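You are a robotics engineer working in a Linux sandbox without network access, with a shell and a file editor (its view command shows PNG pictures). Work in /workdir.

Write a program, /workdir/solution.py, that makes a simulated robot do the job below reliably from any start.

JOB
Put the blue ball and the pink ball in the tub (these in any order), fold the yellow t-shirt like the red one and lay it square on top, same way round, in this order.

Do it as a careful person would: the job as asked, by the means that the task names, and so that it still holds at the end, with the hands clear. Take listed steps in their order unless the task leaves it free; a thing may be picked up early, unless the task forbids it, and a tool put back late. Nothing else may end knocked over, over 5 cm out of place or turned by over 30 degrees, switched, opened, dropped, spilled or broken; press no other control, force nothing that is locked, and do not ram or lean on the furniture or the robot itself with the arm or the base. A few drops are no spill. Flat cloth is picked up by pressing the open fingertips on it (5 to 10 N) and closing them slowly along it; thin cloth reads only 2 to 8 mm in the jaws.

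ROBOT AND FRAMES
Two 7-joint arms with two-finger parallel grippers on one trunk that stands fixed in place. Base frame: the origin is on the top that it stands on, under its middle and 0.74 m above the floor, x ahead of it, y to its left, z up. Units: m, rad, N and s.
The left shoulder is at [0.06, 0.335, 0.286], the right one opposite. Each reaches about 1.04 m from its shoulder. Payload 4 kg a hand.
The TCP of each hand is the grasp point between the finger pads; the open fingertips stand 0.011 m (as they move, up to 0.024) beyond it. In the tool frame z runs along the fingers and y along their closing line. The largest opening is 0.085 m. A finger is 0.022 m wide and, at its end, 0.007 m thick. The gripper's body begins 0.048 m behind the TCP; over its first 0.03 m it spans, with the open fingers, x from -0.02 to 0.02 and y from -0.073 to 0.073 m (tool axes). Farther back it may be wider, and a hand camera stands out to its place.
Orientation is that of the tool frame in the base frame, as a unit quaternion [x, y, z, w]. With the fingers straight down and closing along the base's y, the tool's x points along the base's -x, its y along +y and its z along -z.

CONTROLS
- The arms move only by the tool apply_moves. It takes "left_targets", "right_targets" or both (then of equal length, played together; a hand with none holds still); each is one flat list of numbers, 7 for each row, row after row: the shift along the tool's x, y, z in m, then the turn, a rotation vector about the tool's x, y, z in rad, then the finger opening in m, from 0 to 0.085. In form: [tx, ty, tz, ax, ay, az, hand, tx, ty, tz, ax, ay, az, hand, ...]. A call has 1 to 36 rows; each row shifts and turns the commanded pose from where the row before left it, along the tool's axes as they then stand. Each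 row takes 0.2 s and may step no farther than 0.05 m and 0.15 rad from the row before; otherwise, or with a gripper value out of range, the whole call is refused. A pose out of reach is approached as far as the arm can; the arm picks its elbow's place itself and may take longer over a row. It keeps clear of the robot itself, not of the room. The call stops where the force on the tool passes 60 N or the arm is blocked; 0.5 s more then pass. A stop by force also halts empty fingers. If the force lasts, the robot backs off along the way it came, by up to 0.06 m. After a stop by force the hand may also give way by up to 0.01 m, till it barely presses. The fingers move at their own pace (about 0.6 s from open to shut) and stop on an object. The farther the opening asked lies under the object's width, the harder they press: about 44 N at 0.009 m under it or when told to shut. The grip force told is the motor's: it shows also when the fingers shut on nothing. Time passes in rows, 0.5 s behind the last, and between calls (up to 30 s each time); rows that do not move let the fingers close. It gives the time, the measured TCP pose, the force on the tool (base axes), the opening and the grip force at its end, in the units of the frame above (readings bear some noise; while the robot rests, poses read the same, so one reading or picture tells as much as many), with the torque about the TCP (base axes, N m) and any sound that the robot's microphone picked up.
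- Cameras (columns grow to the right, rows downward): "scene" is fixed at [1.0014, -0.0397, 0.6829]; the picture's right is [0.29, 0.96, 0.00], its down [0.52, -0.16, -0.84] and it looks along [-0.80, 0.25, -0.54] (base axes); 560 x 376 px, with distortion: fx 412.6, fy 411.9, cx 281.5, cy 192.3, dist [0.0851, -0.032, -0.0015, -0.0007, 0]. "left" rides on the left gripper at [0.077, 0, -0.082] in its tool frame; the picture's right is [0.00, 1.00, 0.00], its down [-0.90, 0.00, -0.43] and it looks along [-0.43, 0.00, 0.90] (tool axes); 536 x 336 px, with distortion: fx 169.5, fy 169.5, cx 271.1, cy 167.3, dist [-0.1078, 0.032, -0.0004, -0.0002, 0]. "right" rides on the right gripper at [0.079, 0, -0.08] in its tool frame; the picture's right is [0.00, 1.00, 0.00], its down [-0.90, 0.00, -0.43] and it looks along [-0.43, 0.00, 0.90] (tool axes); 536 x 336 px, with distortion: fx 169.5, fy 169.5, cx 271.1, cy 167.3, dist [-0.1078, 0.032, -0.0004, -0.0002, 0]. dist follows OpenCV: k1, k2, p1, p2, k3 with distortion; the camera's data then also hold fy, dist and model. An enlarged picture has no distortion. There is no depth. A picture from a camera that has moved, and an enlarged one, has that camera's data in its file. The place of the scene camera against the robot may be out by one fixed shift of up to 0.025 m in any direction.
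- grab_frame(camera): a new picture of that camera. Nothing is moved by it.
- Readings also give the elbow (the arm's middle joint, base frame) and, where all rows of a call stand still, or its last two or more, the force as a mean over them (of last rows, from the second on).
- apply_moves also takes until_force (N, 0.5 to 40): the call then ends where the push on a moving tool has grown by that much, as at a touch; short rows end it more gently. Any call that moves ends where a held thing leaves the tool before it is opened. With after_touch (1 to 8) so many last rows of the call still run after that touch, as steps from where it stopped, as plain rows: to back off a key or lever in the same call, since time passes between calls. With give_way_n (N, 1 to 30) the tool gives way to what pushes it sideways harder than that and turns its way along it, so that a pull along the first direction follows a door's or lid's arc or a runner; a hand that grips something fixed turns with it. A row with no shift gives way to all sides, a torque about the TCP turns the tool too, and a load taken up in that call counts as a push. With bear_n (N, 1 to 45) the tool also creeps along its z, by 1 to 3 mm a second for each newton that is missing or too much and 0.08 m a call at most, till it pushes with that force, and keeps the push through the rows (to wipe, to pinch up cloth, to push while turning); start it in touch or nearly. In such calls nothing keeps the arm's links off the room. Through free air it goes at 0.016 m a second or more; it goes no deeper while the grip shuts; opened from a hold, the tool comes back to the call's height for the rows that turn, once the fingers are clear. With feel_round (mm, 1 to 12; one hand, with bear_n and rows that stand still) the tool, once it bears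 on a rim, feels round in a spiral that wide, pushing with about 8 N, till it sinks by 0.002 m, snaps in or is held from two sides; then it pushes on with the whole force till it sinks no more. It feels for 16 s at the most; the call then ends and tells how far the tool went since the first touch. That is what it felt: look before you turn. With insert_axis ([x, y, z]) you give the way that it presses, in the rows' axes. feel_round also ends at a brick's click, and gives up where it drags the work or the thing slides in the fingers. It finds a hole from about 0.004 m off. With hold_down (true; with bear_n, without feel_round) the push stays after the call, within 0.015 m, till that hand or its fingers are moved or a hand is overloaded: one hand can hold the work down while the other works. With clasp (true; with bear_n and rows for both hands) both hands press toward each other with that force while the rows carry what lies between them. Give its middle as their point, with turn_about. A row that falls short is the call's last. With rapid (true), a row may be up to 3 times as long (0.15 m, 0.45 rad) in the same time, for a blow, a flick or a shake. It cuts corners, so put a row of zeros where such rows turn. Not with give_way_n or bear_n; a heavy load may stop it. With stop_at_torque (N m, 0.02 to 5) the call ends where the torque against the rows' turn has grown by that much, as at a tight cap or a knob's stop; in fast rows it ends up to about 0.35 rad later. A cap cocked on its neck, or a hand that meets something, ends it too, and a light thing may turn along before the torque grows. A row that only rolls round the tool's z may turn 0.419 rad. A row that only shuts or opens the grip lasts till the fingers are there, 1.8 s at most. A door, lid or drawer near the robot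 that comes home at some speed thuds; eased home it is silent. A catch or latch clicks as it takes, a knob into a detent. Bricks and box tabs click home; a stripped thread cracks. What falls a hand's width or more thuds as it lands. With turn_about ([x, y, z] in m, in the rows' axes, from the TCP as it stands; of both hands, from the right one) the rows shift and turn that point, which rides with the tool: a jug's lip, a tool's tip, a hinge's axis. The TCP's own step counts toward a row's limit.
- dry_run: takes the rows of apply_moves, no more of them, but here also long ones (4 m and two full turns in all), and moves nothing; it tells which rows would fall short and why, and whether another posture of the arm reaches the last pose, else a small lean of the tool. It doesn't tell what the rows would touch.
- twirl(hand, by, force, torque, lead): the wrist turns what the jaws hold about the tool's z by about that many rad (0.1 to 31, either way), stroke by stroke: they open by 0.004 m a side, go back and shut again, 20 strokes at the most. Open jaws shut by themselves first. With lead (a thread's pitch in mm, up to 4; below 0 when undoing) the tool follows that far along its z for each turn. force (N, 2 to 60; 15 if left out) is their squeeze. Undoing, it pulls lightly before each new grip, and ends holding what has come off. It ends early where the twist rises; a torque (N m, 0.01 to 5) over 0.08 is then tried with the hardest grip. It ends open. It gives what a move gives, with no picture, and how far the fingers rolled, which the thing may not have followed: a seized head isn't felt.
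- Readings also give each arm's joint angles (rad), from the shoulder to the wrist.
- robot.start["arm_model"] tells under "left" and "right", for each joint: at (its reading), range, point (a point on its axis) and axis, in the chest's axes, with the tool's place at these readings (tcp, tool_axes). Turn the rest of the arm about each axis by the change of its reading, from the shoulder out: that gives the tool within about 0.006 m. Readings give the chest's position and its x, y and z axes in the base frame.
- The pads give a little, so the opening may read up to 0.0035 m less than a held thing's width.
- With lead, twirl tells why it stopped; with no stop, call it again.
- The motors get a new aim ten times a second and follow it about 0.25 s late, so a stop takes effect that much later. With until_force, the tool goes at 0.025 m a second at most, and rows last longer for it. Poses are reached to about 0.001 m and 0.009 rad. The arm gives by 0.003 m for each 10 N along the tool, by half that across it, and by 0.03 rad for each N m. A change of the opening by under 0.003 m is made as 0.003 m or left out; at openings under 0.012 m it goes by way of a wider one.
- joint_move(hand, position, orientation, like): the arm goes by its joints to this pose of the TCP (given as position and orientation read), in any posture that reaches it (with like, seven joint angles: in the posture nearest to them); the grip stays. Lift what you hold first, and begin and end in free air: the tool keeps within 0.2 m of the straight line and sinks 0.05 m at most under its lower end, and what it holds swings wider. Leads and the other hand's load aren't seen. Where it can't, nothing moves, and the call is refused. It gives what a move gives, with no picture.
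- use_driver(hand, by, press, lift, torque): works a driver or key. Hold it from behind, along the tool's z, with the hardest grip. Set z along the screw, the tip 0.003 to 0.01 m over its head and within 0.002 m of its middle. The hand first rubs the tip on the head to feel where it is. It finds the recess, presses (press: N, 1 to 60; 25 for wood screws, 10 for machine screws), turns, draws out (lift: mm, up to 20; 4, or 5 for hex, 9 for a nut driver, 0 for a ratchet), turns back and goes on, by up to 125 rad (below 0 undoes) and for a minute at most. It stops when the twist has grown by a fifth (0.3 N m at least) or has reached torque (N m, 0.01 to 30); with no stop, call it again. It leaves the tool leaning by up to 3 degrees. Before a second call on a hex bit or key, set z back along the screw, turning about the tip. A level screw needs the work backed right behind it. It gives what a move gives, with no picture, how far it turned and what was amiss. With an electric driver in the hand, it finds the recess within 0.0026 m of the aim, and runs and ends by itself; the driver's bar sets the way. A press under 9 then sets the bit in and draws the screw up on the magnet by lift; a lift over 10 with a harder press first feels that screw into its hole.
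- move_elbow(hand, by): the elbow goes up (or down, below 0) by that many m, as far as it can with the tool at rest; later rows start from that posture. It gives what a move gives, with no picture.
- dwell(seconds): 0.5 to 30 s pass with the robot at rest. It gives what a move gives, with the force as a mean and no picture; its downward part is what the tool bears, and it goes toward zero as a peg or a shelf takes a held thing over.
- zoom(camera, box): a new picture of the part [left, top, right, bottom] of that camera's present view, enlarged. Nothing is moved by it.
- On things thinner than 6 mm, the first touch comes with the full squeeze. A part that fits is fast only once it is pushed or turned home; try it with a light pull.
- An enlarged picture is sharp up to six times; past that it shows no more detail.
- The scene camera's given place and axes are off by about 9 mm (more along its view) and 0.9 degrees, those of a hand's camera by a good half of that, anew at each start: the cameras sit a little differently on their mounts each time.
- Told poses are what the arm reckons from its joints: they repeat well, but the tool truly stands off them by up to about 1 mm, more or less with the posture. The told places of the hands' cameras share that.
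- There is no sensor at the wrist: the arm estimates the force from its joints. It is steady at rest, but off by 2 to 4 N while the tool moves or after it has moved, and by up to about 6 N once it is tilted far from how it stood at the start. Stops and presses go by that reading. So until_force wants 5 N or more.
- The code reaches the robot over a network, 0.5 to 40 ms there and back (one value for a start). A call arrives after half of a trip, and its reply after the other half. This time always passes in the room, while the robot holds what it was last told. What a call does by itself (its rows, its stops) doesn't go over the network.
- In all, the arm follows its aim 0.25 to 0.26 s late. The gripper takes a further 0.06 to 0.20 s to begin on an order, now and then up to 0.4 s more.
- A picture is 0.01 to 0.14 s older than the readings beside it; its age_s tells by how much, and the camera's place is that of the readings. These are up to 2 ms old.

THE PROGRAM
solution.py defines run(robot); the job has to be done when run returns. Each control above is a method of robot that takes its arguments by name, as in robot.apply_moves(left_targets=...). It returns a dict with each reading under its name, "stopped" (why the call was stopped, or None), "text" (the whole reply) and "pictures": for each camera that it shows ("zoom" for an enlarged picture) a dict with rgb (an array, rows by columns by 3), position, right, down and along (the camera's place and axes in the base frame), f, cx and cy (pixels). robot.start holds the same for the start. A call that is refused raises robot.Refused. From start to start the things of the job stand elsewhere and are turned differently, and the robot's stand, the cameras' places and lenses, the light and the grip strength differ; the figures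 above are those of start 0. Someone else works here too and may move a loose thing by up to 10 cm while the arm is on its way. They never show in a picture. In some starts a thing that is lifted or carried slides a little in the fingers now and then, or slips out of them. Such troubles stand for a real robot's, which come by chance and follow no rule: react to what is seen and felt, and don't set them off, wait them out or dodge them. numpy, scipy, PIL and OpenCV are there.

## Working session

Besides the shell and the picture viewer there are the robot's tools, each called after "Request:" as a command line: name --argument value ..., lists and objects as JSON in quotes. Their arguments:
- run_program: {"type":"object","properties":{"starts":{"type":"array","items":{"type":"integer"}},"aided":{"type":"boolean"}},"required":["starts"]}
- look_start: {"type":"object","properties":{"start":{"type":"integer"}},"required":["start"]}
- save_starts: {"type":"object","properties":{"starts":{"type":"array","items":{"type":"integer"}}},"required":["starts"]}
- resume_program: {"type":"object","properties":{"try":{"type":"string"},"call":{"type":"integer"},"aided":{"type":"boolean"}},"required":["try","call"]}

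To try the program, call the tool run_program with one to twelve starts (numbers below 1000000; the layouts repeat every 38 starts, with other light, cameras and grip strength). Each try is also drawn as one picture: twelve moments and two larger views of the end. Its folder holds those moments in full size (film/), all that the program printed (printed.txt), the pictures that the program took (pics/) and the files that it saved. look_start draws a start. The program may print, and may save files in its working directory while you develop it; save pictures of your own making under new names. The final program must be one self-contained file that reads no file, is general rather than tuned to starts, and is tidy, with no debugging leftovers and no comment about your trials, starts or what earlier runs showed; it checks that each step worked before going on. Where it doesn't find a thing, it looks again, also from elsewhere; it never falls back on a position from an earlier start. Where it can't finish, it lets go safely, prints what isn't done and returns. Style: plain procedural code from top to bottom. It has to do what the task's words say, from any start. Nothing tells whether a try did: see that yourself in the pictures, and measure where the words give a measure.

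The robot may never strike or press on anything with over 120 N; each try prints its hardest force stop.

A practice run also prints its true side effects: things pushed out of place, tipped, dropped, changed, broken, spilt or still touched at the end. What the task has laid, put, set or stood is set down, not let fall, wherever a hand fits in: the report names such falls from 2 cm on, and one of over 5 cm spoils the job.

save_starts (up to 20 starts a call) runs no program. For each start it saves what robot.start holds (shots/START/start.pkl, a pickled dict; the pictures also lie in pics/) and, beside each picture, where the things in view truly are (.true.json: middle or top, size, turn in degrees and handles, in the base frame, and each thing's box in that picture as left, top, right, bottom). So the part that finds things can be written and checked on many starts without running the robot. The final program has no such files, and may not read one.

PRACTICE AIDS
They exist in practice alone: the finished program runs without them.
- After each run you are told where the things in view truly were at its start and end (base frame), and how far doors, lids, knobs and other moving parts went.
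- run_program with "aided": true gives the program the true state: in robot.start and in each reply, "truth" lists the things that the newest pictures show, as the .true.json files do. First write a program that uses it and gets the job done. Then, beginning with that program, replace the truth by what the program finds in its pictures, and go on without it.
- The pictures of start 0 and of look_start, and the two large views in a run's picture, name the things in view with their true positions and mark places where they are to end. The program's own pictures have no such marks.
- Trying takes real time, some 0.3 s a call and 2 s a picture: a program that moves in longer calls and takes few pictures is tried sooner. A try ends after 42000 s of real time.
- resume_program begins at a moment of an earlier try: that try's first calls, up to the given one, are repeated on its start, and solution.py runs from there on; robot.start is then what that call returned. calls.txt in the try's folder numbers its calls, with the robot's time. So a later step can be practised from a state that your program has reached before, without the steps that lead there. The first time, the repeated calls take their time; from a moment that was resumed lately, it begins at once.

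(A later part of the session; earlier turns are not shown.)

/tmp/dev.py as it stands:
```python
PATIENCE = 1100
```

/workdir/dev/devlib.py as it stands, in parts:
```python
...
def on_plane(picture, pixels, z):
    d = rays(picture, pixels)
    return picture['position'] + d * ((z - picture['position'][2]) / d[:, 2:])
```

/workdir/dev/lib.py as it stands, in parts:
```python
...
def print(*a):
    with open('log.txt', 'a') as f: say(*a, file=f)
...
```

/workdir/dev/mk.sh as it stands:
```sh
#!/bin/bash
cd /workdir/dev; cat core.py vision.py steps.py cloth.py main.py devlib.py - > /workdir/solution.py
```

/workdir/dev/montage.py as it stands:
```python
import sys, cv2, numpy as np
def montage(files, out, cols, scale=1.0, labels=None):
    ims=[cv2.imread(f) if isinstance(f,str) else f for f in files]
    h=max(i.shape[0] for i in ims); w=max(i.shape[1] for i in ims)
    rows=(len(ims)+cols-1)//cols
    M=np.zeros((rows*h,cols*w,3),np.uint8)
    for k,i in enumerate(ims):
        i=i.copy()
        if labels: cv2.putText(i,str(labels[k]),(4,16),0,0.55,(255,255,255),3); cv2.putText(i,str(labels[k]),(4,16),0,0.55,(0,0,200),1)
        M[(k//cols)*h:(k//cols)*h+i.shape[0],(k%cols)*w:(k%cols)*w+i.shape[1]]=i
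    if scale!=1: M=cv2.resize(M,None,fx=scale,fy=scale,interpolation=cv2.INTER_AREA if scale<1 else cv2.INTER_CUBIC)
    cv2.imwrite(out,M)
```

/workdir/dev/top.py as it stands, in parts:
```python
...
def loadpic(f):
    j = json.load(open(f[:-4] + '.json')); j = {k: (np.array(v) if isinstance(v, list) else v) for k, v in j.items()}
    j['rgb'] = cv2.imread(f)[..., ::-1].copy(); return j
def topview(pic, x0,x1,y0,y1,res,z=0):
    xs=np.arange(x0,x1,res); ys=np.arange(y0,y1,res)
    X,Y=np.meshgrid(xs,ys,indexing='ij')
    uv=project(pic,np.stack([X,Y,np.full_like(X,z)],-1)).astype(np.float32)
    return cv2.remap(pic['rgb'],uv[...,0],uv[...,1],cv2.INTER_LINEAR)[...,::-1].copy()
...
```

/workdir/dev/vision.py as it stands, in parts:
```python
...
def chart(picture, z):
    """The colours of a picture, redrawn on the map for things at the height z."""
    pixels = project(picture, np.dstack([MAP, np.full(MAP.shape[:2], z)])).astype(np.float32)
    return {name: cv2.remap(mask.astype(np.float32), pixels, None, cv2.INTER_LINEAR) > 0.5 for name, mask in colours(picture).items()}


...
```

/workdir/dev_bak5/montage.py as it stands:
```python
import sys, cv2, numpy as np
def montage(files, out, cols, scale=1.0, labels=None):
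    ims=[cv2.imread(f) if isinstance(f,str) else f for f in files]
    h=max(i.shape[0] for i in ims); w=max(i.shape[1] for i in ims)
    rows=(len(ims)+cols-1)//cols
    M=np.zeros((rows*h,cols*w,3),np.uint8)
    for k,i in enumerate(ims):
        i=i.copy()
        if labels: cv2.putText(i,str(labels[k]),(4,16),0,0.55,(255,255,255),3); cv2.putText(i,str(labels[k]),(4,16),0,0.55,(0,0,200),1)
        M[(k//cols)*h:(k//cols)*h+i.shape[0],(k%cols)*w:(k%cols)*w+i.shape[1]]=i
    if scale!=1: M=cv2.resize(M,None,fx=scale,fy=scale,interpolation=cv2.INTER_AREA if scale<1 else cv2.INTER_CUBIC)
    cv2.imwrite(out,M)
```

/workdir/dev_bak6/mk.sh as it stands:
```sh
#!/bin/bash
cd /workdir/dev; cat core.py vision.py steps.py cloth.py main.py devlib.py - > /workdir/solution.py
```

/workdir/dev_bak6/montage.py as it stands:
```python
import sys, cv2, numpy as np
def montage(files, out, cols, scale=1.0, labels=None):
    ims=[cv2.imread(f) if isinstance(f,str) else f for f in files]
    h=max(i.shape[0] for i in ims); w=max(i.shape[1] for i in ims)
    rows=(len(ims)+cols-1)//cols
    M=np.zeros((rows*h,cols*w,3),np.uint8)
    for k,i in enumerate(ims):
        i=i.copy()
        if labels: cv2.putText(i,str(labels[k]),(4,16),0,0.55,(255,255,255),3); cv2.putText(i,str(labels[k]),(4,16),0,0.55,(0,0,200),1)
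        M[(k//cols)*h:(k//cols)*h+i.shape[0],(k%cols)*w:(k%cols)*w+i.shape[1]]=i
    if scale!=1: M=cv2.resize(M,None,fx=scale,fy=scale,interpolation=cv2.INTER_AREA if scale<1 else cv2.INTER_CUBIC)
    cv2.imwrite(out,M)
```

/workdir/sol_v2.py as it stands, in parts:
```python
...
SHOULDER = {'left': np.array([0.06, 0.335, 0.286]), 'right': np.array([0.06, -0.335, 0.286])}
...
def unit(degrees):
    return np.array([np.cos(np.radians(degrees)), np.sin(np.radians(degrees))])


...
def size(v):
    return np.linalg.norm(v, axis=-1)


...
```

View /workdir/view/a.png

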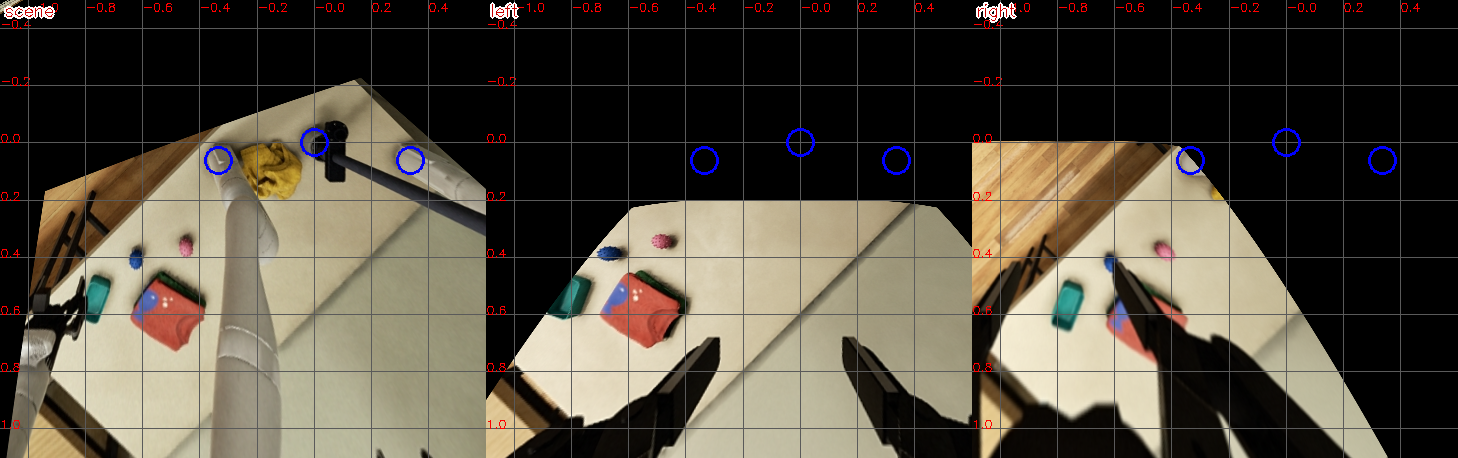

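```bash
cd /workdir && cat dev/fake.py | head -50; head -c 900 runs/055_start19/calls.txt; echo; ls runs/055_start19/pics | grep png | tr '\n' ' '; python - <<'E'
import pickle, numpy as np
s=pickle.load(open('/workdir/shots/19/start.pkl','rb'))
for h in ('left','right'): print(h, s['arm_model'][h]['range'])
print(s.keys())
E
sed -n 80,95p dev/core.py; sed -n 212,262p dev/core.py; sed -n 300,316p dev/core.py; cat dev/main.py | sed -n 40,90p
```

```text
"""a perfect kinematic robot with the least-norm arm, printing the planner's log"""
import sys, pickle, os, numpy as np, re
sys.path.insert(0, '/workdir'); sys.path.insert(0, '/workdir/dev')
import solution as m
from solution import *
class Fake:
    class Refused(Exception): pass
    def __init__(s, k=25):
        s.start = pickle.load(open(f'/workdir/shots/{k}/start.pkl', 'rb')); s.r = dict(s.start); s.r['text'] = 'time'; s.r['stopped'] = None
    def apply_moves(s, **kw):
        s.r = dict(s.r)
        for h in HANDS:
            if h + '_targets' not in kw: continue
            rows = np.reshape(kw[h + '_targets'], (-1, 7)); p = np.array(s.r[h + '_position']); R = Rot.from_quat(s.r[h + '_orientation'])
            assert len(rows) <= 36
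            for w in rows:
                assert size(w[:3]) <= 0.05 and size(w[3:6]) <= 0.15, w
                p = p + R.apply(w[:3]); R = R * Rot.from_rotvec(w[3:6])
            s.r[h + '_position'] = p; s.r[h + '_orientation'] = R.as_quat(); s.r[h + '_grip_width'] = max(rows[-1, 6], 0.004)
        s.r['time'] += 0.2 * len(rows) + 0.5
        return s.r
    def grab_frame(s, camera): return s.start
    def zoom(s, camera, box): return {'pictures': {'zoom': s.start['pictures'][camera]}}
LOG = []
def setup(edge=0.47):
    LOG.clear(); m.log = lambda *a: LOG.append(' '.join(map(str, a)))
    m.rows_with_elbow_up = lambda h, p: len(p) - 1
    S.clear(); begin(Fake()); S['edge'] = edge
    move(left=aside('left'), right=aside('right')); LOG.clear()
def show():
    print(re.sub(r'\n     ', ' ', re.sub(r' err .*| real \d+s', '', '\n'.join(LOG)))); LOG.clear()
def worst():
    w = [(float(a), int(b)) for a, b in re.findall(r'strain ([\d.]+)@(\d+)', '\n'.join(LOG))]; LOG.clear(); return w
1 8.2 s apply_moves
2 8.2 s grab_frame
3 8.3 s zoom
4 11.6 s apply_moves
5 11.6 s grab_frame
6 15.5 s apply_moves
7 17.8 s apply_moves
8 20.4 s apply_moves
9 20.4 s grab_frame
10 22.5 s apply_moves
11 24.8 s apply_moves
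12 27.1 s apply_moves
13 30.1 s apply_moves
14 30.1 s grab_frame
15 30.1 s zoom
16 34.2 s apply_moves
17 34.3 s grab_frame
18 38.2 s apply_moves
19 40.4 s apply_moves
20 42.2 s apply_moves
21 42.2 s grab_frame
22 44.3 s apply_moves
23 46.6 s apply_moves
24 48.1 s apply_moves
25 51.0 s apply_moves
26 51.0 s grab_frame
27 51.0 s zoom
28 52.5 s apply_moves

000_left.png 000_right.png 000_scene.png 003_right.png 004_zoom.png 006_right.png 011_right.png 018_right.png 019_zoom.png 021_right.png 026_right.png 033_right.png 034_zoom.png left [[-3.05433, 3.05433], [-2.19911, 2.19911], [-3.05433, 3.05433], [0.03491, 2.53073], [-3.05433, 3.05433], [-2.04204, 2.04204], [-3.05433, 3.05433]]
right [[-3.05433, 3.05433], [-2.19911, 2.19911], [-3.05433, 3.05433], [0.03491, 2.53073], [-3.05433, 3.05433], [-2.04204, 2.04204], [-3.05433, 3.05433]]
dict_keys(['stopped', 'text', 'time', 'left_position', 'left_orientation', 'left_wrist_force', 'left_wrist_torque', 'left_grip_width', 'left_grip_force', 'left_joint angles', 'left_elbow', 'right_position', 'right_orientation', 'right_wrist_force', 'right_wrist_torque', 'right_grip_width', 'right_grip_force', 'right_joint angles', 'right_elbow', 'chest position', 'chest axes', 'pictures', 'arm_model'])


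def aside(hand):
    return pose([0.36, 0.435 if hand == 'left' else -0.33, 0.286], yaw=0, lean=(0, 0), grip=0.04)


def begin(robot):
    robot.start.setdefault('arm_model', pickle.load(open('/workdir/shots/25/start.pkl', 'rb'))['arm_model']) #DEV
    S.update(robot=robot, reply=robot.start, model=robot.start['arm_model'], offset={}, wall=-0.48, sweep=SWEEP, edge=None, pile=None)
    for hand in HANDS:
        roll = np.degrees(robot.start[hand + '_joint angles'][6]) * (1 if hand == 'right' else -1)
        S[hand] = np.r_[measured(hand, outward(hand, robot.start[hand + '_position']) + roll), OPEN]
        width = robot.start[hand + '_grip_width']; S[hand][6] = OPEN if width > 0.08 else 0 if width < 0.012 else width #DEV


# ---------------------------------------------------------------- arms

def set_elbow(hand):
    """Bring the elbow back up. A free hand in free air also unwinds its shoulder."""
    q, side = S[hand], 1 if hand == 'right' else -1
    if q[2] > 0.095 and not holds_cloth(hand):
        guess = np.array([side * np.radians(outward(hand, q)), 0.3, 0, 1.5, 0, 1.3, side * np.radians(q[3] - outward(hand, q))])
        like = follow(hand, guess, np.tile(q, (4, 1)), np.arange(7) != 2)[0][-1]
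        try:
            S['reply'] = S['robot'].joint_move(hand=hand, position=(q[:3] - FINGERTIP * axes(q)[:, 2]).tolist(),
                                               orientation=Rot.from_matrix(axes(q)).as_quat().tolist(), like=like.tolist())
            log('   JOINT', hand, np.round(like, 2).tolist(), S['reply'][hand + '_joint angles'], S['reply']['stopped']) #DEV
            return
        except S['robot'].Refused as refusal:
            log('   JOINT REFUSED', refusal, np.round(like, 2).tolist()) #DEV
            pass
    S['reply'] = S['robot'].move_elbow(hand=hand, by=0.1)


def rows_with_elbow_up(hand, path):
    """Set the elbow right if it has swung aside; gives the number of rows for which it will stay so."""
    drift = elbow_drift(hand, path)
    if drift.max() > DRIFT and drift[0] > 0.06:
        before = S['reply'] #DEV
        set_elbow(hand)
        log('   ELBOW', hand, round(drift[0], 2), round(drift.max(), 2), '->', np.round(elbow_drift(hand, path)[[0, -1]], 2), round(S['reply']['time'] - before['time'], 1), 's', np.round(before[hand + '_joint angles'][:3], 1)) #DEV
        drift = elbow_drift(hand, path)
    too_far = drift > max(DRIFT, drift[0] + 0.03)
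    return min(max(too_far.argmax() - 1, 3) if too_far.any() else 36, 12 if drift.max() > 0.1 and path[:, 2].max() > 0.25 else 36, len(path) - 1)


def play(paths, hands, options):
    """Play the rows of the hands that move. Gives the rows that are left where the arms fell short."""
    steps = np.array([rows_of(paths[hand]) for hand in hands])
    counts = np.maximum(np.ceil(np.maximum(size(steps[..., :3]) / 0.048, size(steps[..., 3:6]) / 0.14).max(0)), 1)
    paths = {hand: stretched(path, counts) for hand, path in paths.items()}
    while len(paths['left']) > 1:
        count = min(rows_with_elbow_up(hand, paths[hand][:37]) for hand in hands)
        part = {hand: paths[hand][:count + 1, :7] for hand in hands}
        S['reply'] = S['robot'].apply_moves(**{hand + '_targets': rows_of(path).ravel().tolist() for hand, path in part.items()}, **options)
        note(part) #DEV
        misses = {hand: part[hand][:, :6] - measured(hand, part[hand][-1, 3]) for hand in hands}
        arrived = not S['reply']['stopped'] and all(size(miss[-1, :3]) < 0.015 and size(miss[-1, 3:]) < 6 for miss in misses.values())
        reached = {hand: count if arrived else (size(miss[:, :3]) + size(miss[:, 3:]) / 500).argmin() for hand, miss in misses.items()}
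        for hand in hands:
            S[hand] = part[hand][reached[hand]].copy()
            if options or not arrived:
                S[hand][:6] = measured(hand, S[hand][3])
        if not arrived:
            log('   SHORT') #DEV
            return {hand: np.r_[[np.r_[S[hand], 0]], path[min(reached.values()):]] for hand, path in paths.items()}
        paths = {hand: path[count:] for hand, path in paths.items()}


def photo(camera):
    S['seen'] = S['robot'].grab_frame(camera=camera) #DEV
    return S['seen']['pictures'][camera] #DEV
    return S['robot'].grab_frame(camera=camera)['pictures'][camera]


def enlarged(camera, picture, points):
    pixels, whole = project(picture, points), np.array(picture['rgb'].shape[1::-1])
    corner = np.clip(pixels.min(0), 0, whole - 60)
    box = np.r_[corner, np.clip(pixels.max(0), corner + 60, whole)]
    S['zooms'] = S.get('zooms', -1) + 1 #DEV
    return S['robot'].zoom(camera=camera, box=[int(v) for v in box])['pictures']['zoom']


# ---------------------------------------------------------------- pinching cloth
        let_go()
        slack = min(slack + 0.001, 0.005)
    return False


def do_job(undone):
    """The steps in their order. What is still to be done stands in the set undone."""
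    tubs = [tub for tub in map(find_tub, S['robot'].start['pictures'].values()) if tub is not None]
    table_ahead = not tubs or tubs[0][1] > 0
    if not table_ahead:
        S.update(wall=-np.inf, sweep=np.outer([0.75, 0.9, 0.55], tubs[0][:2]))
    if not stage('balls', put_balls_in_tub()):
        return
    undone.discard(BALLS)
    if table_ahead:
        S['edge'] = find_edge(S['wide']) or find(lambda _: find_edge(S['wide']), SWEEP[1])
        stage('edge', S['edge']) #DEV
    if S['edge'] is not None and fold_shirt():
        undone.discard(SHIRT)
    if 'home' in S:
        undone.add(PLACES)
        if stage('back', put_pile_back()):
            undone.discard(PLACES)
        view(S['home'], 0.26); report(); side(S['home']) #DEV
        if S['pile'] is None or S['pile'][5] != PACKET_HEIGHT:
            undone.add(SHIRT)
        if not put_balls_in_tub():
            undone.add(BALLS)


def run(robot):
    begin(robot)
    undone = {BALLS, SHIRT}
    try:
        do_job(undone)
    except robot.Refused as refusal:
        print('A call was refused:', refusal)
    if S['edge'] is not None:
        let_go()
    move(**{hand: raised(hand, 0.25) for hand in HANDS})
    for what in sorted(undone):
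        print('Not done:', what)
```

```bash
cd /workdir && python - <<'E'
import sys; sys.path[:0]=['/workdir/dev','/workdir']
from top import *
import numpy as np, cv2, solution as m
from montage import montage
ims=[]
pic=loadpic('/workdir/runs/055_start19/pics/033_right.png')
ims.append(pic['rgb'][...,::-1].copy())
for f in ('033_right','000_scene'):
    pic=loadpic(f'/workdir/runs/055_start19/pics/{f}.png')
    im=topview(pic,-0.3,0.8199,-1.0,0.9999,0.002,0.0).copy(); fl=m.chart(pic,0)['floor']; im[fl]=im[fl]//2+np.uint8([120,0,0])
    ims.append(cv2.resize(im,None,fx=.55,fy=.55))
montage(ims,'/workdir/view/a.png',3,1,['']*3)
E
```

```text
(no output)
```

View /workdir/view/a.png

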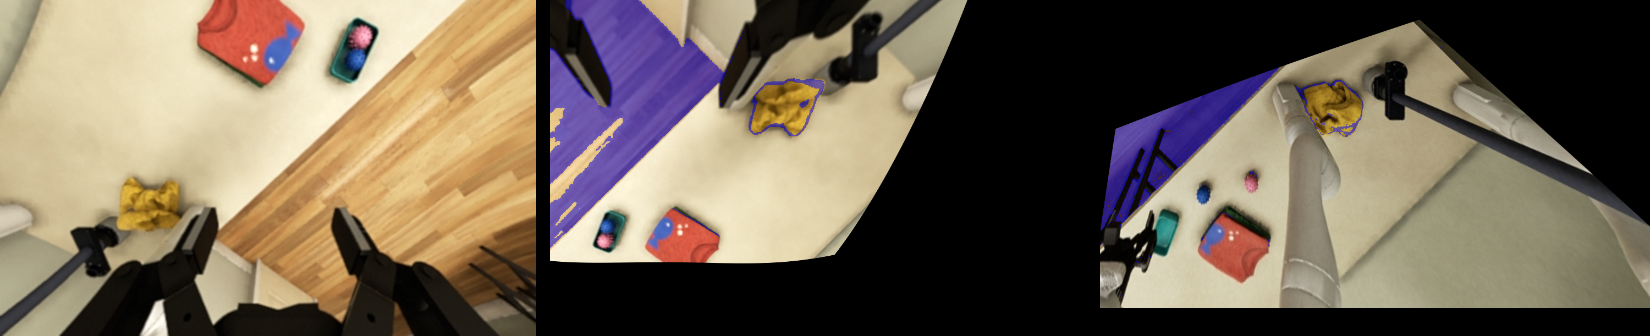

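```bash
cd /workdir && python - <<'E'
import sys; sys.path[:0]=['/workdir/dev','/workdir']
import numpy as np, cv2
a=cv2.imread('/workdir/runs/055_start19/pics/033_right.png')[170:336,0:340]
b=cv2.imread('/workdir/runs/055_start19/pics/000_scene.png')[100:376,0:130]
a=cv2.resize(a,None,fx=3,fy=3,interpolation=cv2.INTER_CUBIC); b=cv2.resize(b,None,fx=2,fy=2,interpolation=cv2.INTER_CUBIC)
o=np.zeros((552,1020+260,3),np.uint8); o[:498,:1020]=a; o[:,1020:]=b; cv2.imwrite('/workdir/view/a.png',o)
E
```

```text
(no output)
```

View /workdir/view/a.png

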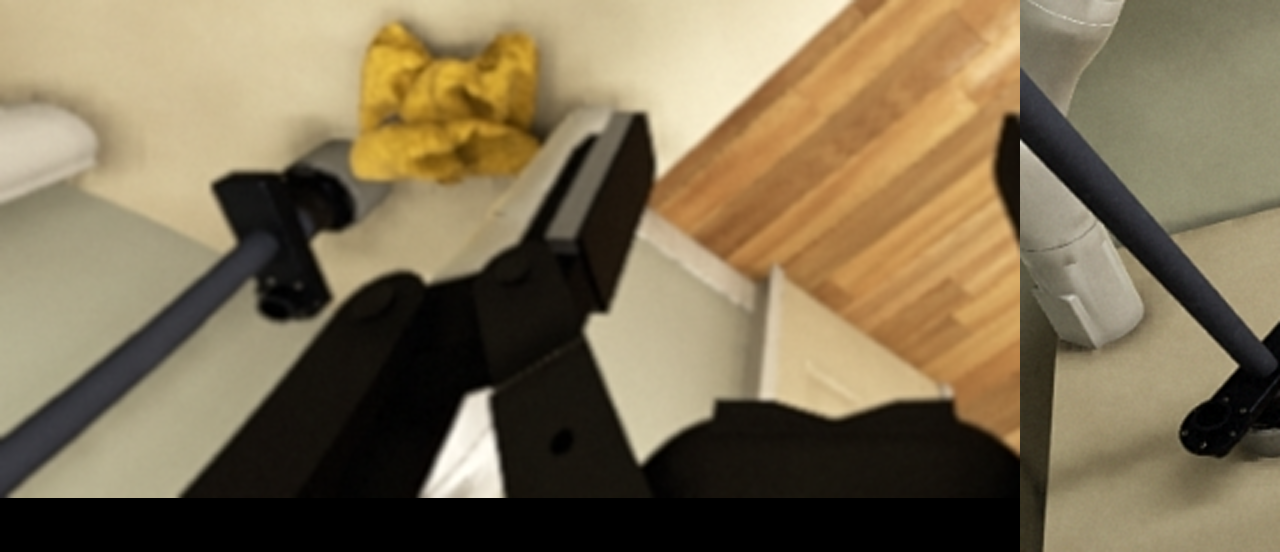

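```bash
cd /workdir && dev/mk.sh < /tmp/dev.py && python - <<'E'
import sys; sys.path[:0]=['/workdir/dev','/workdir']
from top import *
import numpy as np, cv2, solution as m
np.set_printoptions(precision=3,suppress=True)
pic=loadpic('/workdir/runs/055_start19/pics/033_right.png')
f=lambda P,z:(lambda p: np.c_[p[:,:2],(p[:,0]+p[:,1])/2**.5,(p[:,1]-p[:,0])/2**.5])(m.on_plane(pic,np.array(P)/3+[-0.33,170-0.33],z))
print('skirting',f([(652,208),(755,283)],-0.74))
print('end',f([(75,187),(215,248)],0))
print('edge',f([(660,178),(850,2)],0))
pic=loadpic('/workdir/runs/055_start19/pics/000_scene.png')
g=lambda P,z:(lambda p: np.c_[p[:,:2],(p[:,0]+p[:,1])/2**.5,(p[:,1]-p[:,0])/2**.5])(m.on_plane(pic,np.array(P),z))
print('end',g([(18,275),(12,372)],0)); print('back',g([(80,216),(128,204),(413,128)],0))
pic=loadpic('/workdir/runs/055_start19/pics/000_left.png')
print('back',g([(205,238),(340,118),(470,4)],0))
E
cp sol_v2.py solution.py; python - <<'E'
import sys; sys.path[:0]=['/workdir/dev']
import cv2; from montage import montage
montage([cv2.imread(f'/workdir/shots/{k}/pics/000_scene.png') for k in (0,4,10,13)],'/workdir/view/a.png',2,1,['0','4','10','13'])
E
```

```text
skirting [[-0.691 -0.077 -0.543  0.434]
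 [-0.994 -0.374 -0.968  0.439]]
end [[-0.016  0.332  0.224  0.246]
 [-0.121  0.222  0.071  0.243]]
edge [[ 0.004 -0.391 -0.274 -0.279]
 [ 0.218 -0.606 -0.275 -0.583]]
end [[-0.013  0.346  0.236  0.253]
 [-0.216  0.143 -0.052  0.254]]
back [[ 0.226  0.361  0.415  0.095]
 [ 0.323  0.26   0.412 -0.045]
 [ 1.14  -0.558  0.411 -1.201]]
back [[ 0.894 -0.306  0.415 -0.849]
 [ 0.45   0.13   0.41  -0.227]
 [ 0.214  0.367  0.411  0.108]]
```

View /workdir/view/a.png

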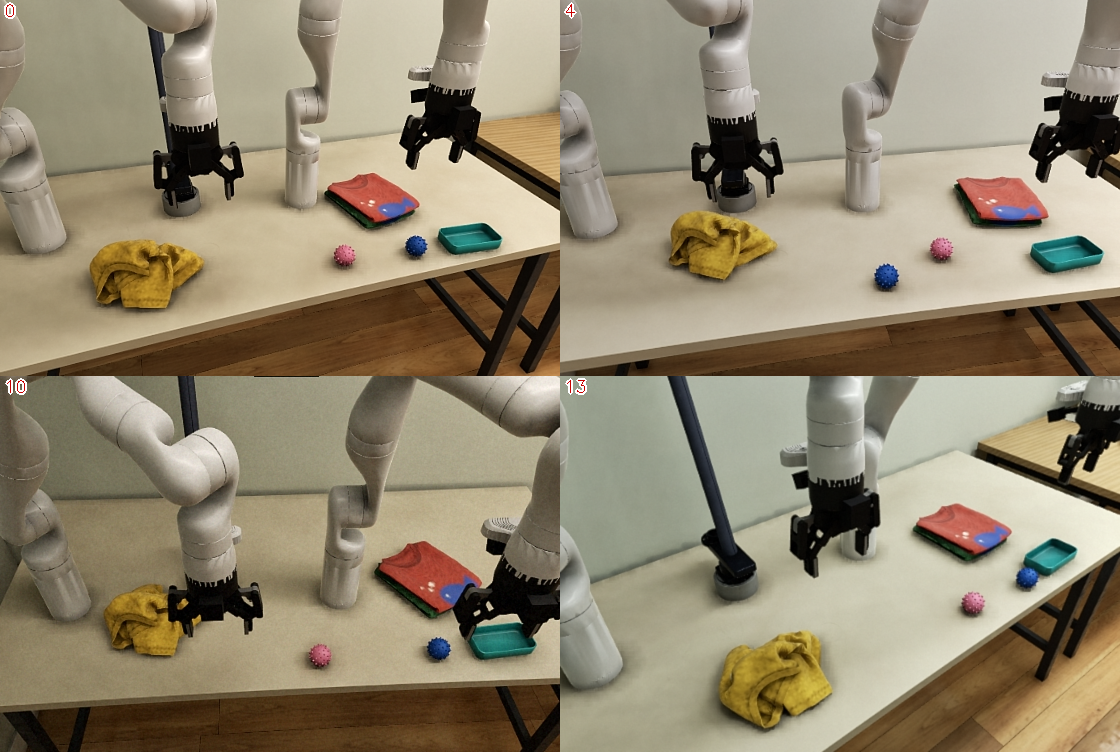

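```bash
cd /workdir && grep -h -B1 "^FLAT" runs/058_*/log.txt | grep GAUGE | cut -c1-200 | head -14; grep -n "SHOULDER\[\|POLE\|'wall'\|'sweep'\|S\['reply'\]\[hand\|S\['model'\]" dev/{core,vision,steps,cloth,main}.py | cut -c1-190
cat > /tmp/fs.py <<'E'
import sys; sys.path[:0]=['/workdir']
import sol_v2 as m, numpy as np
from sol_v2 import *
np.set_printoptions(precision=3,suppress=True,linewidth=200)
for th in (25,30,35,40,45):
  for xp in (0.09,0.11,0.13):
    for yp in (0.11,0.13,0.15):
        c=xp*unit(-45)+yp*unit(45)
        W=lambda X,Y: c+(X-0.28)*unit(-th)+Y*unit(90-th)
        wall=lambda p:0.412-p@unit(-45); L=SHOULDER['left'][:2]; R=SHOULDER['right'][:2]
        print(th,xp,yp,'wall hang,room,sleeve',np.array([wall(W(.426,-.2)),wall(W(.36,-.33)),wall(W(.55,-.15))]),'pole room,hang,sleeve',np.array([size(W(.22,-.33)),size(W(.154,-.2)),size(W(.02,-.17))]),'R room,page',np.array([size(W(.36,-.33)-R),size(W(.365,.294)-R)]),'L lay,sleeve',np.array([min(size(W(.144,y)-L) for y in np.arange(-.1,.2,.02)),size(W(.02,-.08)-L)]))
E
python /tmp/fs.py
```

```text
GAUGE [0.248 0.018] 83 neck -8 hem 221 217 214 210 206 204 202 | top 177 194 185 184 192 191 179 | near 159 160 162 162 160 152 | far 164 161 159 155 153 153 |
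GAUGE [ 0.279 -0.003] 88 neck -17 hem 227 226 227 227 224 219 212 | top 184 195 190 193 204 195 184 | near 165 166 166 165 164 166 | far 167 164 161 157 152 147 |
GAUGE [0.259 0.007] 84 neck -9 hem 227 224 219 214 209 204 199 | top 185 200 189 190 199 198 189 | near 164 165 167 167 165 163 | far 166 163 160 156 154 149 |
GAUGE [0.262 0.011] 84 neck -14 hem 222 219 218 214 217 214 213 | top 191 201 193 193 202 195 185 | near 161 163 165 165 162 162 | far 165 164 162 160 156 148 |
GAUGE [0.303 0.01 ] 93 neck 2 hem 210 212 211 213 214 214 213 | top 180 195 196 192 194 201 186 | near 159 161 164 162 162 159 | far 152 151 151 153 152 150 |
GAUGE [0.262 0.008] 85 neck -5 hem 220 220 218 215 213 211 210 | top 183 202 190 188 195 193 181 | near 159 161 162 161 161 160 | far 163 162 159 157 156 155 |
GAUGE [0.264 0.023] 84 neck -10 hem 210 207 208 205 204 202 201 | top 183 199 188 188 199 194 183 | near 161 162 164 165 162 161 | far 165 162 162 157 152 151 |
GAUGE [ 0.296 -0.012] 90 neck -11 hem 216 214 214 214 212 210 210 | top 178 196 184 186 194 192 180 | near 160 162 162 162 162 162 | far 162 162 158 156 154 146 |
GAUGE [0.283 0.008] 88 neck -15 hem 211 212 213 214 213 211 210 | top 189 200 194 197 208 203 192 | near 166 167 168 168 161 166 | far 167 162 158 153 152 150 |
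GAUGE [0.284 0.005] 94 neck 5 hem 202 202 202 204 206 208 212 | top 179 193 193 187 189 199 181 | near 157 157 157 155 157 157 | far 156 154 152 154 154 156 |
GAUGE [0.273 0.008] 87 neck -18 hem 223 220 218 215 211 208 208 | top 186 197 191 194 208 195 184 | near 162 161 163 165 162 162 | far 163 159 156 152 148 145 |
GAUGE [0.273 0.008] 89 neck -12 hem 212 206 203 201 200 201 203 | top 184 198 189 190 198 195 186 | near 161 162 163 161 162 161 | far 163 158 158 155 152 152 |
GAUGE [0.3   0.017] 92 neck -3 hem 221 221 222 223 222 219 218 | top 179 198 191 189 192 197 186 | near 161 163 164 163 163 160 | far 130 131 136 136 141 142 |
GAUGE [0.283 0.032] 90 neck 4 hem 198 196 194 192 190 188 188 | top 182 194 194 188 192 200 182 | near 161 163 165 165 165 165 | far 155 155 153 155 155 151 |
dev/core.py:12:POLE = np.array([[0, 0, 0.03], [0.03, 0, 0.1]] + [[-0.23 * (z - 0.1), 0, z] for z in np.arange(0.16, 0.9, 0.06)])
dev/core.py:65:    turn = Rot.from_quat(S['reply'][hand + '_orientation']).as_matrix()
dev/core.py:70:    tip = S['reply'][hand + '_position'] + FINGERTIP * along
dev/core.py:75:    return heading(np.array(p[:2]) - SHOULDER[hand][:2])
dev/core.py:99:    turn, top, tip = axes(q), SHOULDER[hand], q[:, :3]
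dev/core.py:115:    pole = size(points[:, 8:, None] - POLE).min((1, 2))
dev/core.py:118:                       0.4 * (((top - elbow)[:, :2] * unit(heading(line.T)).T).sum(1) - 0.17), S['wall'] - points[:, :, 1].min(1)], 1)
dev/core.py:146:    inward = np.concatenate([-unit(heading((paths[hand][:, :2] - SHOULDER[hand][:2]).T)).T for hand in HANDS], 1)
dev/core.py:183:    model = S['model'][hand]
dev/core.py:184:    turn, shift, points, lines = np.eye(3), SHOULDER[hand][2] * UP, [], []
dev/core.py:209:    postures, elbows = follow(hand, np.array(S['reply'][hand + '_joint angles'], float), path)
dev/core.py:222:            log('   JOINT', hand, np.round(like, 2).tolist(), S['reply'][hand + '_joint angles'], S['reply']['stopped']) #DEV
dev/core.py:333:    return S[hand][6] == 0 and S['reply'][hand + '_grip_width'] > least
dev/steps.py:11:    crossing = (S[hand][1] - SHOULDER[hand][1]) * (place[1] - SHOULDER[hand][1]) < 0 and min(S[hand][0], place[0]) < 0.3
dev/steps.py:12:    return pose([0.34, SHOULDER[hand][1], max(S[hand][2], 0.25)]) if crossing else raised(hand)
dev/steps.py:31:    for place, turn in [(near, 0), (near, 40), (near, -40)] + [(place, 0) for place in S['sweep']]:
dev/steps.py:70:    return S['reply'][hand + '_grip_width'] > BALL_HEIGHT - 0.007
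dev/steps.py:130:        found = find(tub_and_balls, S['sweep'][0], 0.42)
25 0.09 0.11 wall hang,room,sleeve [0.116 0.134 0.017] pole room,hang,sleeve [0.265 0.127 0.169] R room,page [0.022 0.645] L lay,sleeve [0.093 0.34 ]
25 0.09 0.13 wall hang,room,sleeve [0.116 0.134 0.017] pole room,hang,sleeve [0.248 0.109 0.153] R room,page [0.042 0.664] L lay,sleeve [0.089 0.321]
25 0.09 0.15 wall hang,room,sleeve [0.116 0.134 0.017] pole room,hang,sleeve [0.233 0.09  0.138] R room,page [0.062 0.683] L lay,sleeve [0.089 0.301]
25 0.11 0.11 wall hang,room,sleeve [ 0.096  0.114 -0.003] pole room,hang,sleeve [0.276 0.135 0.158] R room,page [0.029 0.639] L lay,sleeve [0.112 0.345]
25 0.11 0.13 wall hang,room,sleeve [ 0.096  0.114 -0.003] pole room,hang,sleeve [0.261 0.118 0.141] R room,page [0.046 0.658] L lay,sleeve [0.109 0.325]
25 0.11 0.15 wall hang,room,sleeve [ 0.096  0.114 -0.003] pole room,hang,sleeve [0.246 0.101 0.125] R room,page [0.064 0.677] L lay,sleeve [0.109 0.306]
25 0.13 0.11 wall hang,room,sleeve [ 0.076  0.094 -0.023] pole room,hang,sleeve [0.289 0.145 0.15 ] R room,page [0.044 0.633] L lay,sleeve [0.131 0.35 ]
25 0.13 0.13 wall hang,room,sleeve [ 0.076  0.094 -0.023] pole room,hang,sleeve [0.274 0.129 0.131] R room,page [0.057 0.652] L lay,sleeve [0.128 0.331]
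25 0.13 0.15 wall hang,room,sleeve [ 0.076  0.094 -0.023] pole room,hang,sleeve [0.26  0.114 0.114] R room,page [0.073 0.672] L lay,sleeve [0.129 0.312]
30 0.09 0.11 wall hang,room,sleeve [0.129 0.159 0.022] pole room,hang,sleeve [0.253 0.118 0.169] R room,page [0.027 0.637] L lay,sleeve [0.102 0.318]
30 0.09 0.13 wall hang,room,sleeve [0.129 0.159 0.022] pole room,hang,sleeve [0.236 0.098 0.155] R room,page [0.037 0.657] L lay,sleeve [0.102 0.299]
30 0.09 0.15 wall hang,room,sleeve [0.129 0.159 0.022] pole room,hang,sleeve [0.219 0.078 0.143] R room,page [0.053 0.676] L lay,sleeve [0.105 0.279]
30 0.11 0.11 wall hang,room,sleeve [0.109 0.139 0.002] pole room,hang,sleeve [0.263 0.123 0.156] R room,page [0.009 0.632] L lay,sleeve [0.122 0.322]
30 0.11 0.13 wall hang,room,sleeve [0.109 0.139 0.002] pole room,hang,sleeve [0.246 0.104 0.14 ] R room,page [0.027 0.651] L lay,sleeve [0.122 0.303]
30 0.11 0.15 wall hang,room,sleeve [0.109 0.139 0.002] pole room,hang,sleeve [0.23  0.086 0.127] R room,page [0.047 0.671] L lay,sleeve [0.125 0.284]
30 0.13 0.11 wall hang,room,sleeve [ 0.089  0.119 -0.018] pole room,hang,sleeve [0.274 0.13  0.144] R room,page [0.015 0.627] L lay,sleeve [0.142 0.328]
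30 0.13 0.13 wall hang,room,sleeve [ 0.089  0.119 -0.018] pole room,hang,sleeve [0.258 0.113 0.127] R room,page [0.03  0.647] L lay,sleeve [0.142 0.309]
30 0.13 0.15 wall hang,room,sleeve [ 0.089  0.119 -0.018] pole room,hang,sleeve [0.242 0.097 0.112] R room,page [0.048 0.666] L lay,sleeve [0.144 0.29 ]
35 0.09 0.11 wall hang,room,sleeve [0.143 0.186 0.03 ] pole room,hang,sleeve [0.242 0.109 0.171] R room,page [0.054 0.629] L lay,sleeve [0.116 0.296]
35 0.09 0.13 wall hang,room,sleeve [0.143 0.186 0.03 ] pole room,hang,sleeve [0.224 0.089 0.16 ] R room,page [0.055 0.648] L lay,sleeve [0.118 0.276]
35 0.09 0.15 wall hang,room,sleeve [0.143 0.186 0.03 ] pole room,hang,sleeve [0.205 0.069 0.15 ] R room,page [0.063 0.667] L lay,sleeve [0.122 0.257]
35 0.11 0.11 wall hang,room,sleeve [0.123 0.166 0.01 ] pole room,hang,sleeve [0.25  0.111 0.155] R room,page [0.034 0.624] L lay,sleeve [0.136 0.3  ]
35 0.11 0.13 wall hang,room,sleeve [0.123 0.166 0.01 ] pole room,hang,sleeve [0.232 0.091 0.143] R room,page [0.036 0.643] L lay,sleeve [0.138 0.28 ]
35 0.11 0.15 wall hang,room,sleeve [0.123 0.166 0.01 ] pole room,hang,sleeve [0.215 0.072 0.132] R room,page [0.047 0.663] L lay,sleeve [0.141 0.261]
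35 0.13 0.11 wall hang,room,sleeve [ 0.103  0.146 -0.01 ] pole room,hang,sleeve [0.259 0.116 0.141] R room,page [0.015 0.62 ] L lay,sleeve [0.156 0.305]
35 0.13 0.13 wall hang,room,sleeve [ 0.103  0.146 -0.01 ] pole room,hang,sleeve [0.242 0.098 0.127] R room,page [0.019 0.639] L lay,sleeve [0.158 0.285]
35 0.13 0.15 wall hang,room,sleeve [ 0.103  0.146 -0.01 ] pole room,hang,sleeve [0.225 0.08  0.115] R room,page [0.036 0.659] L lay,sleeve [0.161 0.266]
40 0.09 0.11 wall hang,room,sleeve [0.159 0.214 0.04 ] pole room,hang,sleeve [0.232 0.102 0.175] R room,page [0.083 0.619] L lay,sleeve [0.133 0.274]
40 0.09 0.13 wall hang,room,sleeve [0.159 0.214 0.04 ] pole room,hang,sleeve [0.212 0.082 0.166] R room,page [0.081 0.638] L lay,sleeve [0.135 0.254]
40 0.09 0.15 wall hang,room,sleeve [0.159 0.214 0.04 ] pole room,hang,sleeve [0.193 0.063 0.16 ] R room,page [0.084 0.658] L lay,sleeve [0.136 0.234]
40 0.11 0.11 wall hang,room,sleeve [0.139 0.194 0.02 ] pole room,hang,sleeve [0.237 0.1   0.157] R room,page [0.063 0.615] L lay,sleeve [0.153 0.277]
40 0.11 0.13 wall hang,room,sleeve [0.139 0.194 0.02 ] pole room,hang,sleeve [0.219 0.08  0.148] R room,page [0.061 0.634] L lay,sleeve [0.154 0.257]
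40 0.11 0.15 wall hang,room,sleeve [0.139 0.194 0.02 ] pole room,hang,sleeve [0.2   0.06  0.141] R room,page [0.065 0.654] L lay,sleeve [0.156 0.238]
40 0.13 0.11 wall hang,room,sleeve [ 0.119  0.174 -0.   ] pole room,hang,sleeve [0.245 0.103 0.141] R room,page [0.044 0.611] L lay,sleeve [0.172 0.281]
40 0.13 0.13 wall hang,room,sleeve [ 0.119  0.174 -0.   ] pole room,hang,sleeve [0.227 0.083 0.13 ] R room,page [0.041 0.631] L lay,sleeve [0.174 0.262]
40 0.13 0.15 wall hang,room,sleeve [ 0.119  0.174 -0.   ] pole room,hang,sleeve [0.209 0.064 0.122] R room,page [0.047 0.651] L lay,sleeve [0.176 0.243]
45 0.09 0.11 wall hang,room,sleeve [0.176 0.242 0.052] pole room,hang,sleeve [0.222 0.097 0.18 ] R room,page [0.112 0.607] L lay,sleeve [0.149 0.251]
45 0.09 0.13 wall hang,room,sleeve [0.176 0.242 0.052] pole room,hang,sleeve [0.202 0.079 0.175] R room,page [0.109 0.627] L lay,sleeve [0.149 0.231]
45 0.09 0.15 wall hang,room,sleeve [0.176 0.242 0.052] pole room,hang,sleeve [0.182 0.062 0.171] R room,page [0.11  0.647] L lay,sleeve [0.149 0.211]
45 0.11 0.11 wall hang,room,sleeve [0.156 0.222 0.032] pole room,hang,sleeve [0.226 0.091 0.162] R room,page [0.093 0.604] L lay,sleeve [0.169 0.253]
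45 0.11 0.13 wall hang,room,sleeve [0.156 0.222 0.032] pole room,hang,sleeve [0.206 0.072 0.155] R room,page [0.089 0.624] L lay,sleeve [0.169 0.234]
45 0.11 0.15 wall hang,room,sleeve [0.156 0.222 0.032] pole room,hang,sleeve [0.187 0.052 0.151] R room,page [0.09  0.644] L lay,sleeve [0.169 0.214]
45 0.13 0.11 wall hang,room,sleeve [0.136 0.202 0.012] pole room,hang,sleeve [0.231 0.09  0.143] R room,page [0.074 0.602] L lay,sleeve [0.189 0.258]
45 0.13 0.13 wall hang,room,sleeve [0.136 0.202 0.012] pole room,hang,sleeve [0.212 0.07  0.136] R room,page [0.07  0.622] L lay,sleeve [0.189 0.238]
45 0.13 0.15 wall hang,room,sleeve [0.136 0.202 0.012] pole room,hang,sleeve [0.193 0.05  0.132] R room,page [0.071 0.642] L lay,sleeve [0.189 0.219]
```

```bash
cd /workdir && sed -i 's/for yp in (0.11,0.13,0.15)/for yp in (0.33,)/; s/for xp in (0.09,0.11,0.13)/for xp in (0.13,0.15)/; s/(25,30,35,40,45)/(30,35,40,45)/' /tmp/fs.py && python /tmp/fs.py
```

```text
30 0.13 0.33 wall hang,room,sleeve [ 0.089  0.119 -0.018] pole room,hang,sleeve [0.158 0.12  0.125] R room,page [0.227 0.843] L lay,sleeve [0.191 0.133]
30 0.15 0.33 wall hang,room,sleeve [ 0.069  0.099 -0.038] pole room,hang,sleeve [0.178 0.131 0.114] R room,page [0.229 0.84 ] L lay,sleeve [0.21  0.148]
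35 0.13 0.33 wall hang,room,sleeve [ 0.103  0.146 -0.01 ] pole room,hang,sleeve [0.128 0.118 0.152] R room,page [0.214 0.837] L lay,sleeve [0.192 0.11 ]
35 0.15 0.33 wall hang,room,sleeve [ 0.083  0.126 -0.03 ] pole room,hang,sleeve [0.148 0.127 0.14 ] R room,page [0.213 0.834] L lay,sleeve [0.212 0.126]
40 0.13 0.33 wall hang,room,sleeve [ 0.119  0.174 -0.   ] pole room,hang,sleeve [0.099 0.122 0.179] R room,page [0.207 0.83 ] L lay,sleeve [0.192 0.089]
40 0.15 0.33 wall hang,room,sleeve [ 0.099  0.154 -0.02 ] pole room,hang,sleeve [0.119 0.127 0.167] R room,page [0.204 0.828] L lay,sleeve [0.212 0.106]
45 0.13 0.33 wall hang,room,sleeve [0.136 0.202 0.012] pole room,hang,sleeve [0.07  0.13  0.206] R room,page [0.206 0.821] L lay,sleeve [0.189 0.071]
45 0.15 0.33 wall hang,room,sleeve [ 0.116  0.182 -0.008] pole room,hang,sleeve [0.09  0.132 0.194] R room,page [0.201 0.82 ] L lay,sleeve [0.209 0.089]
```

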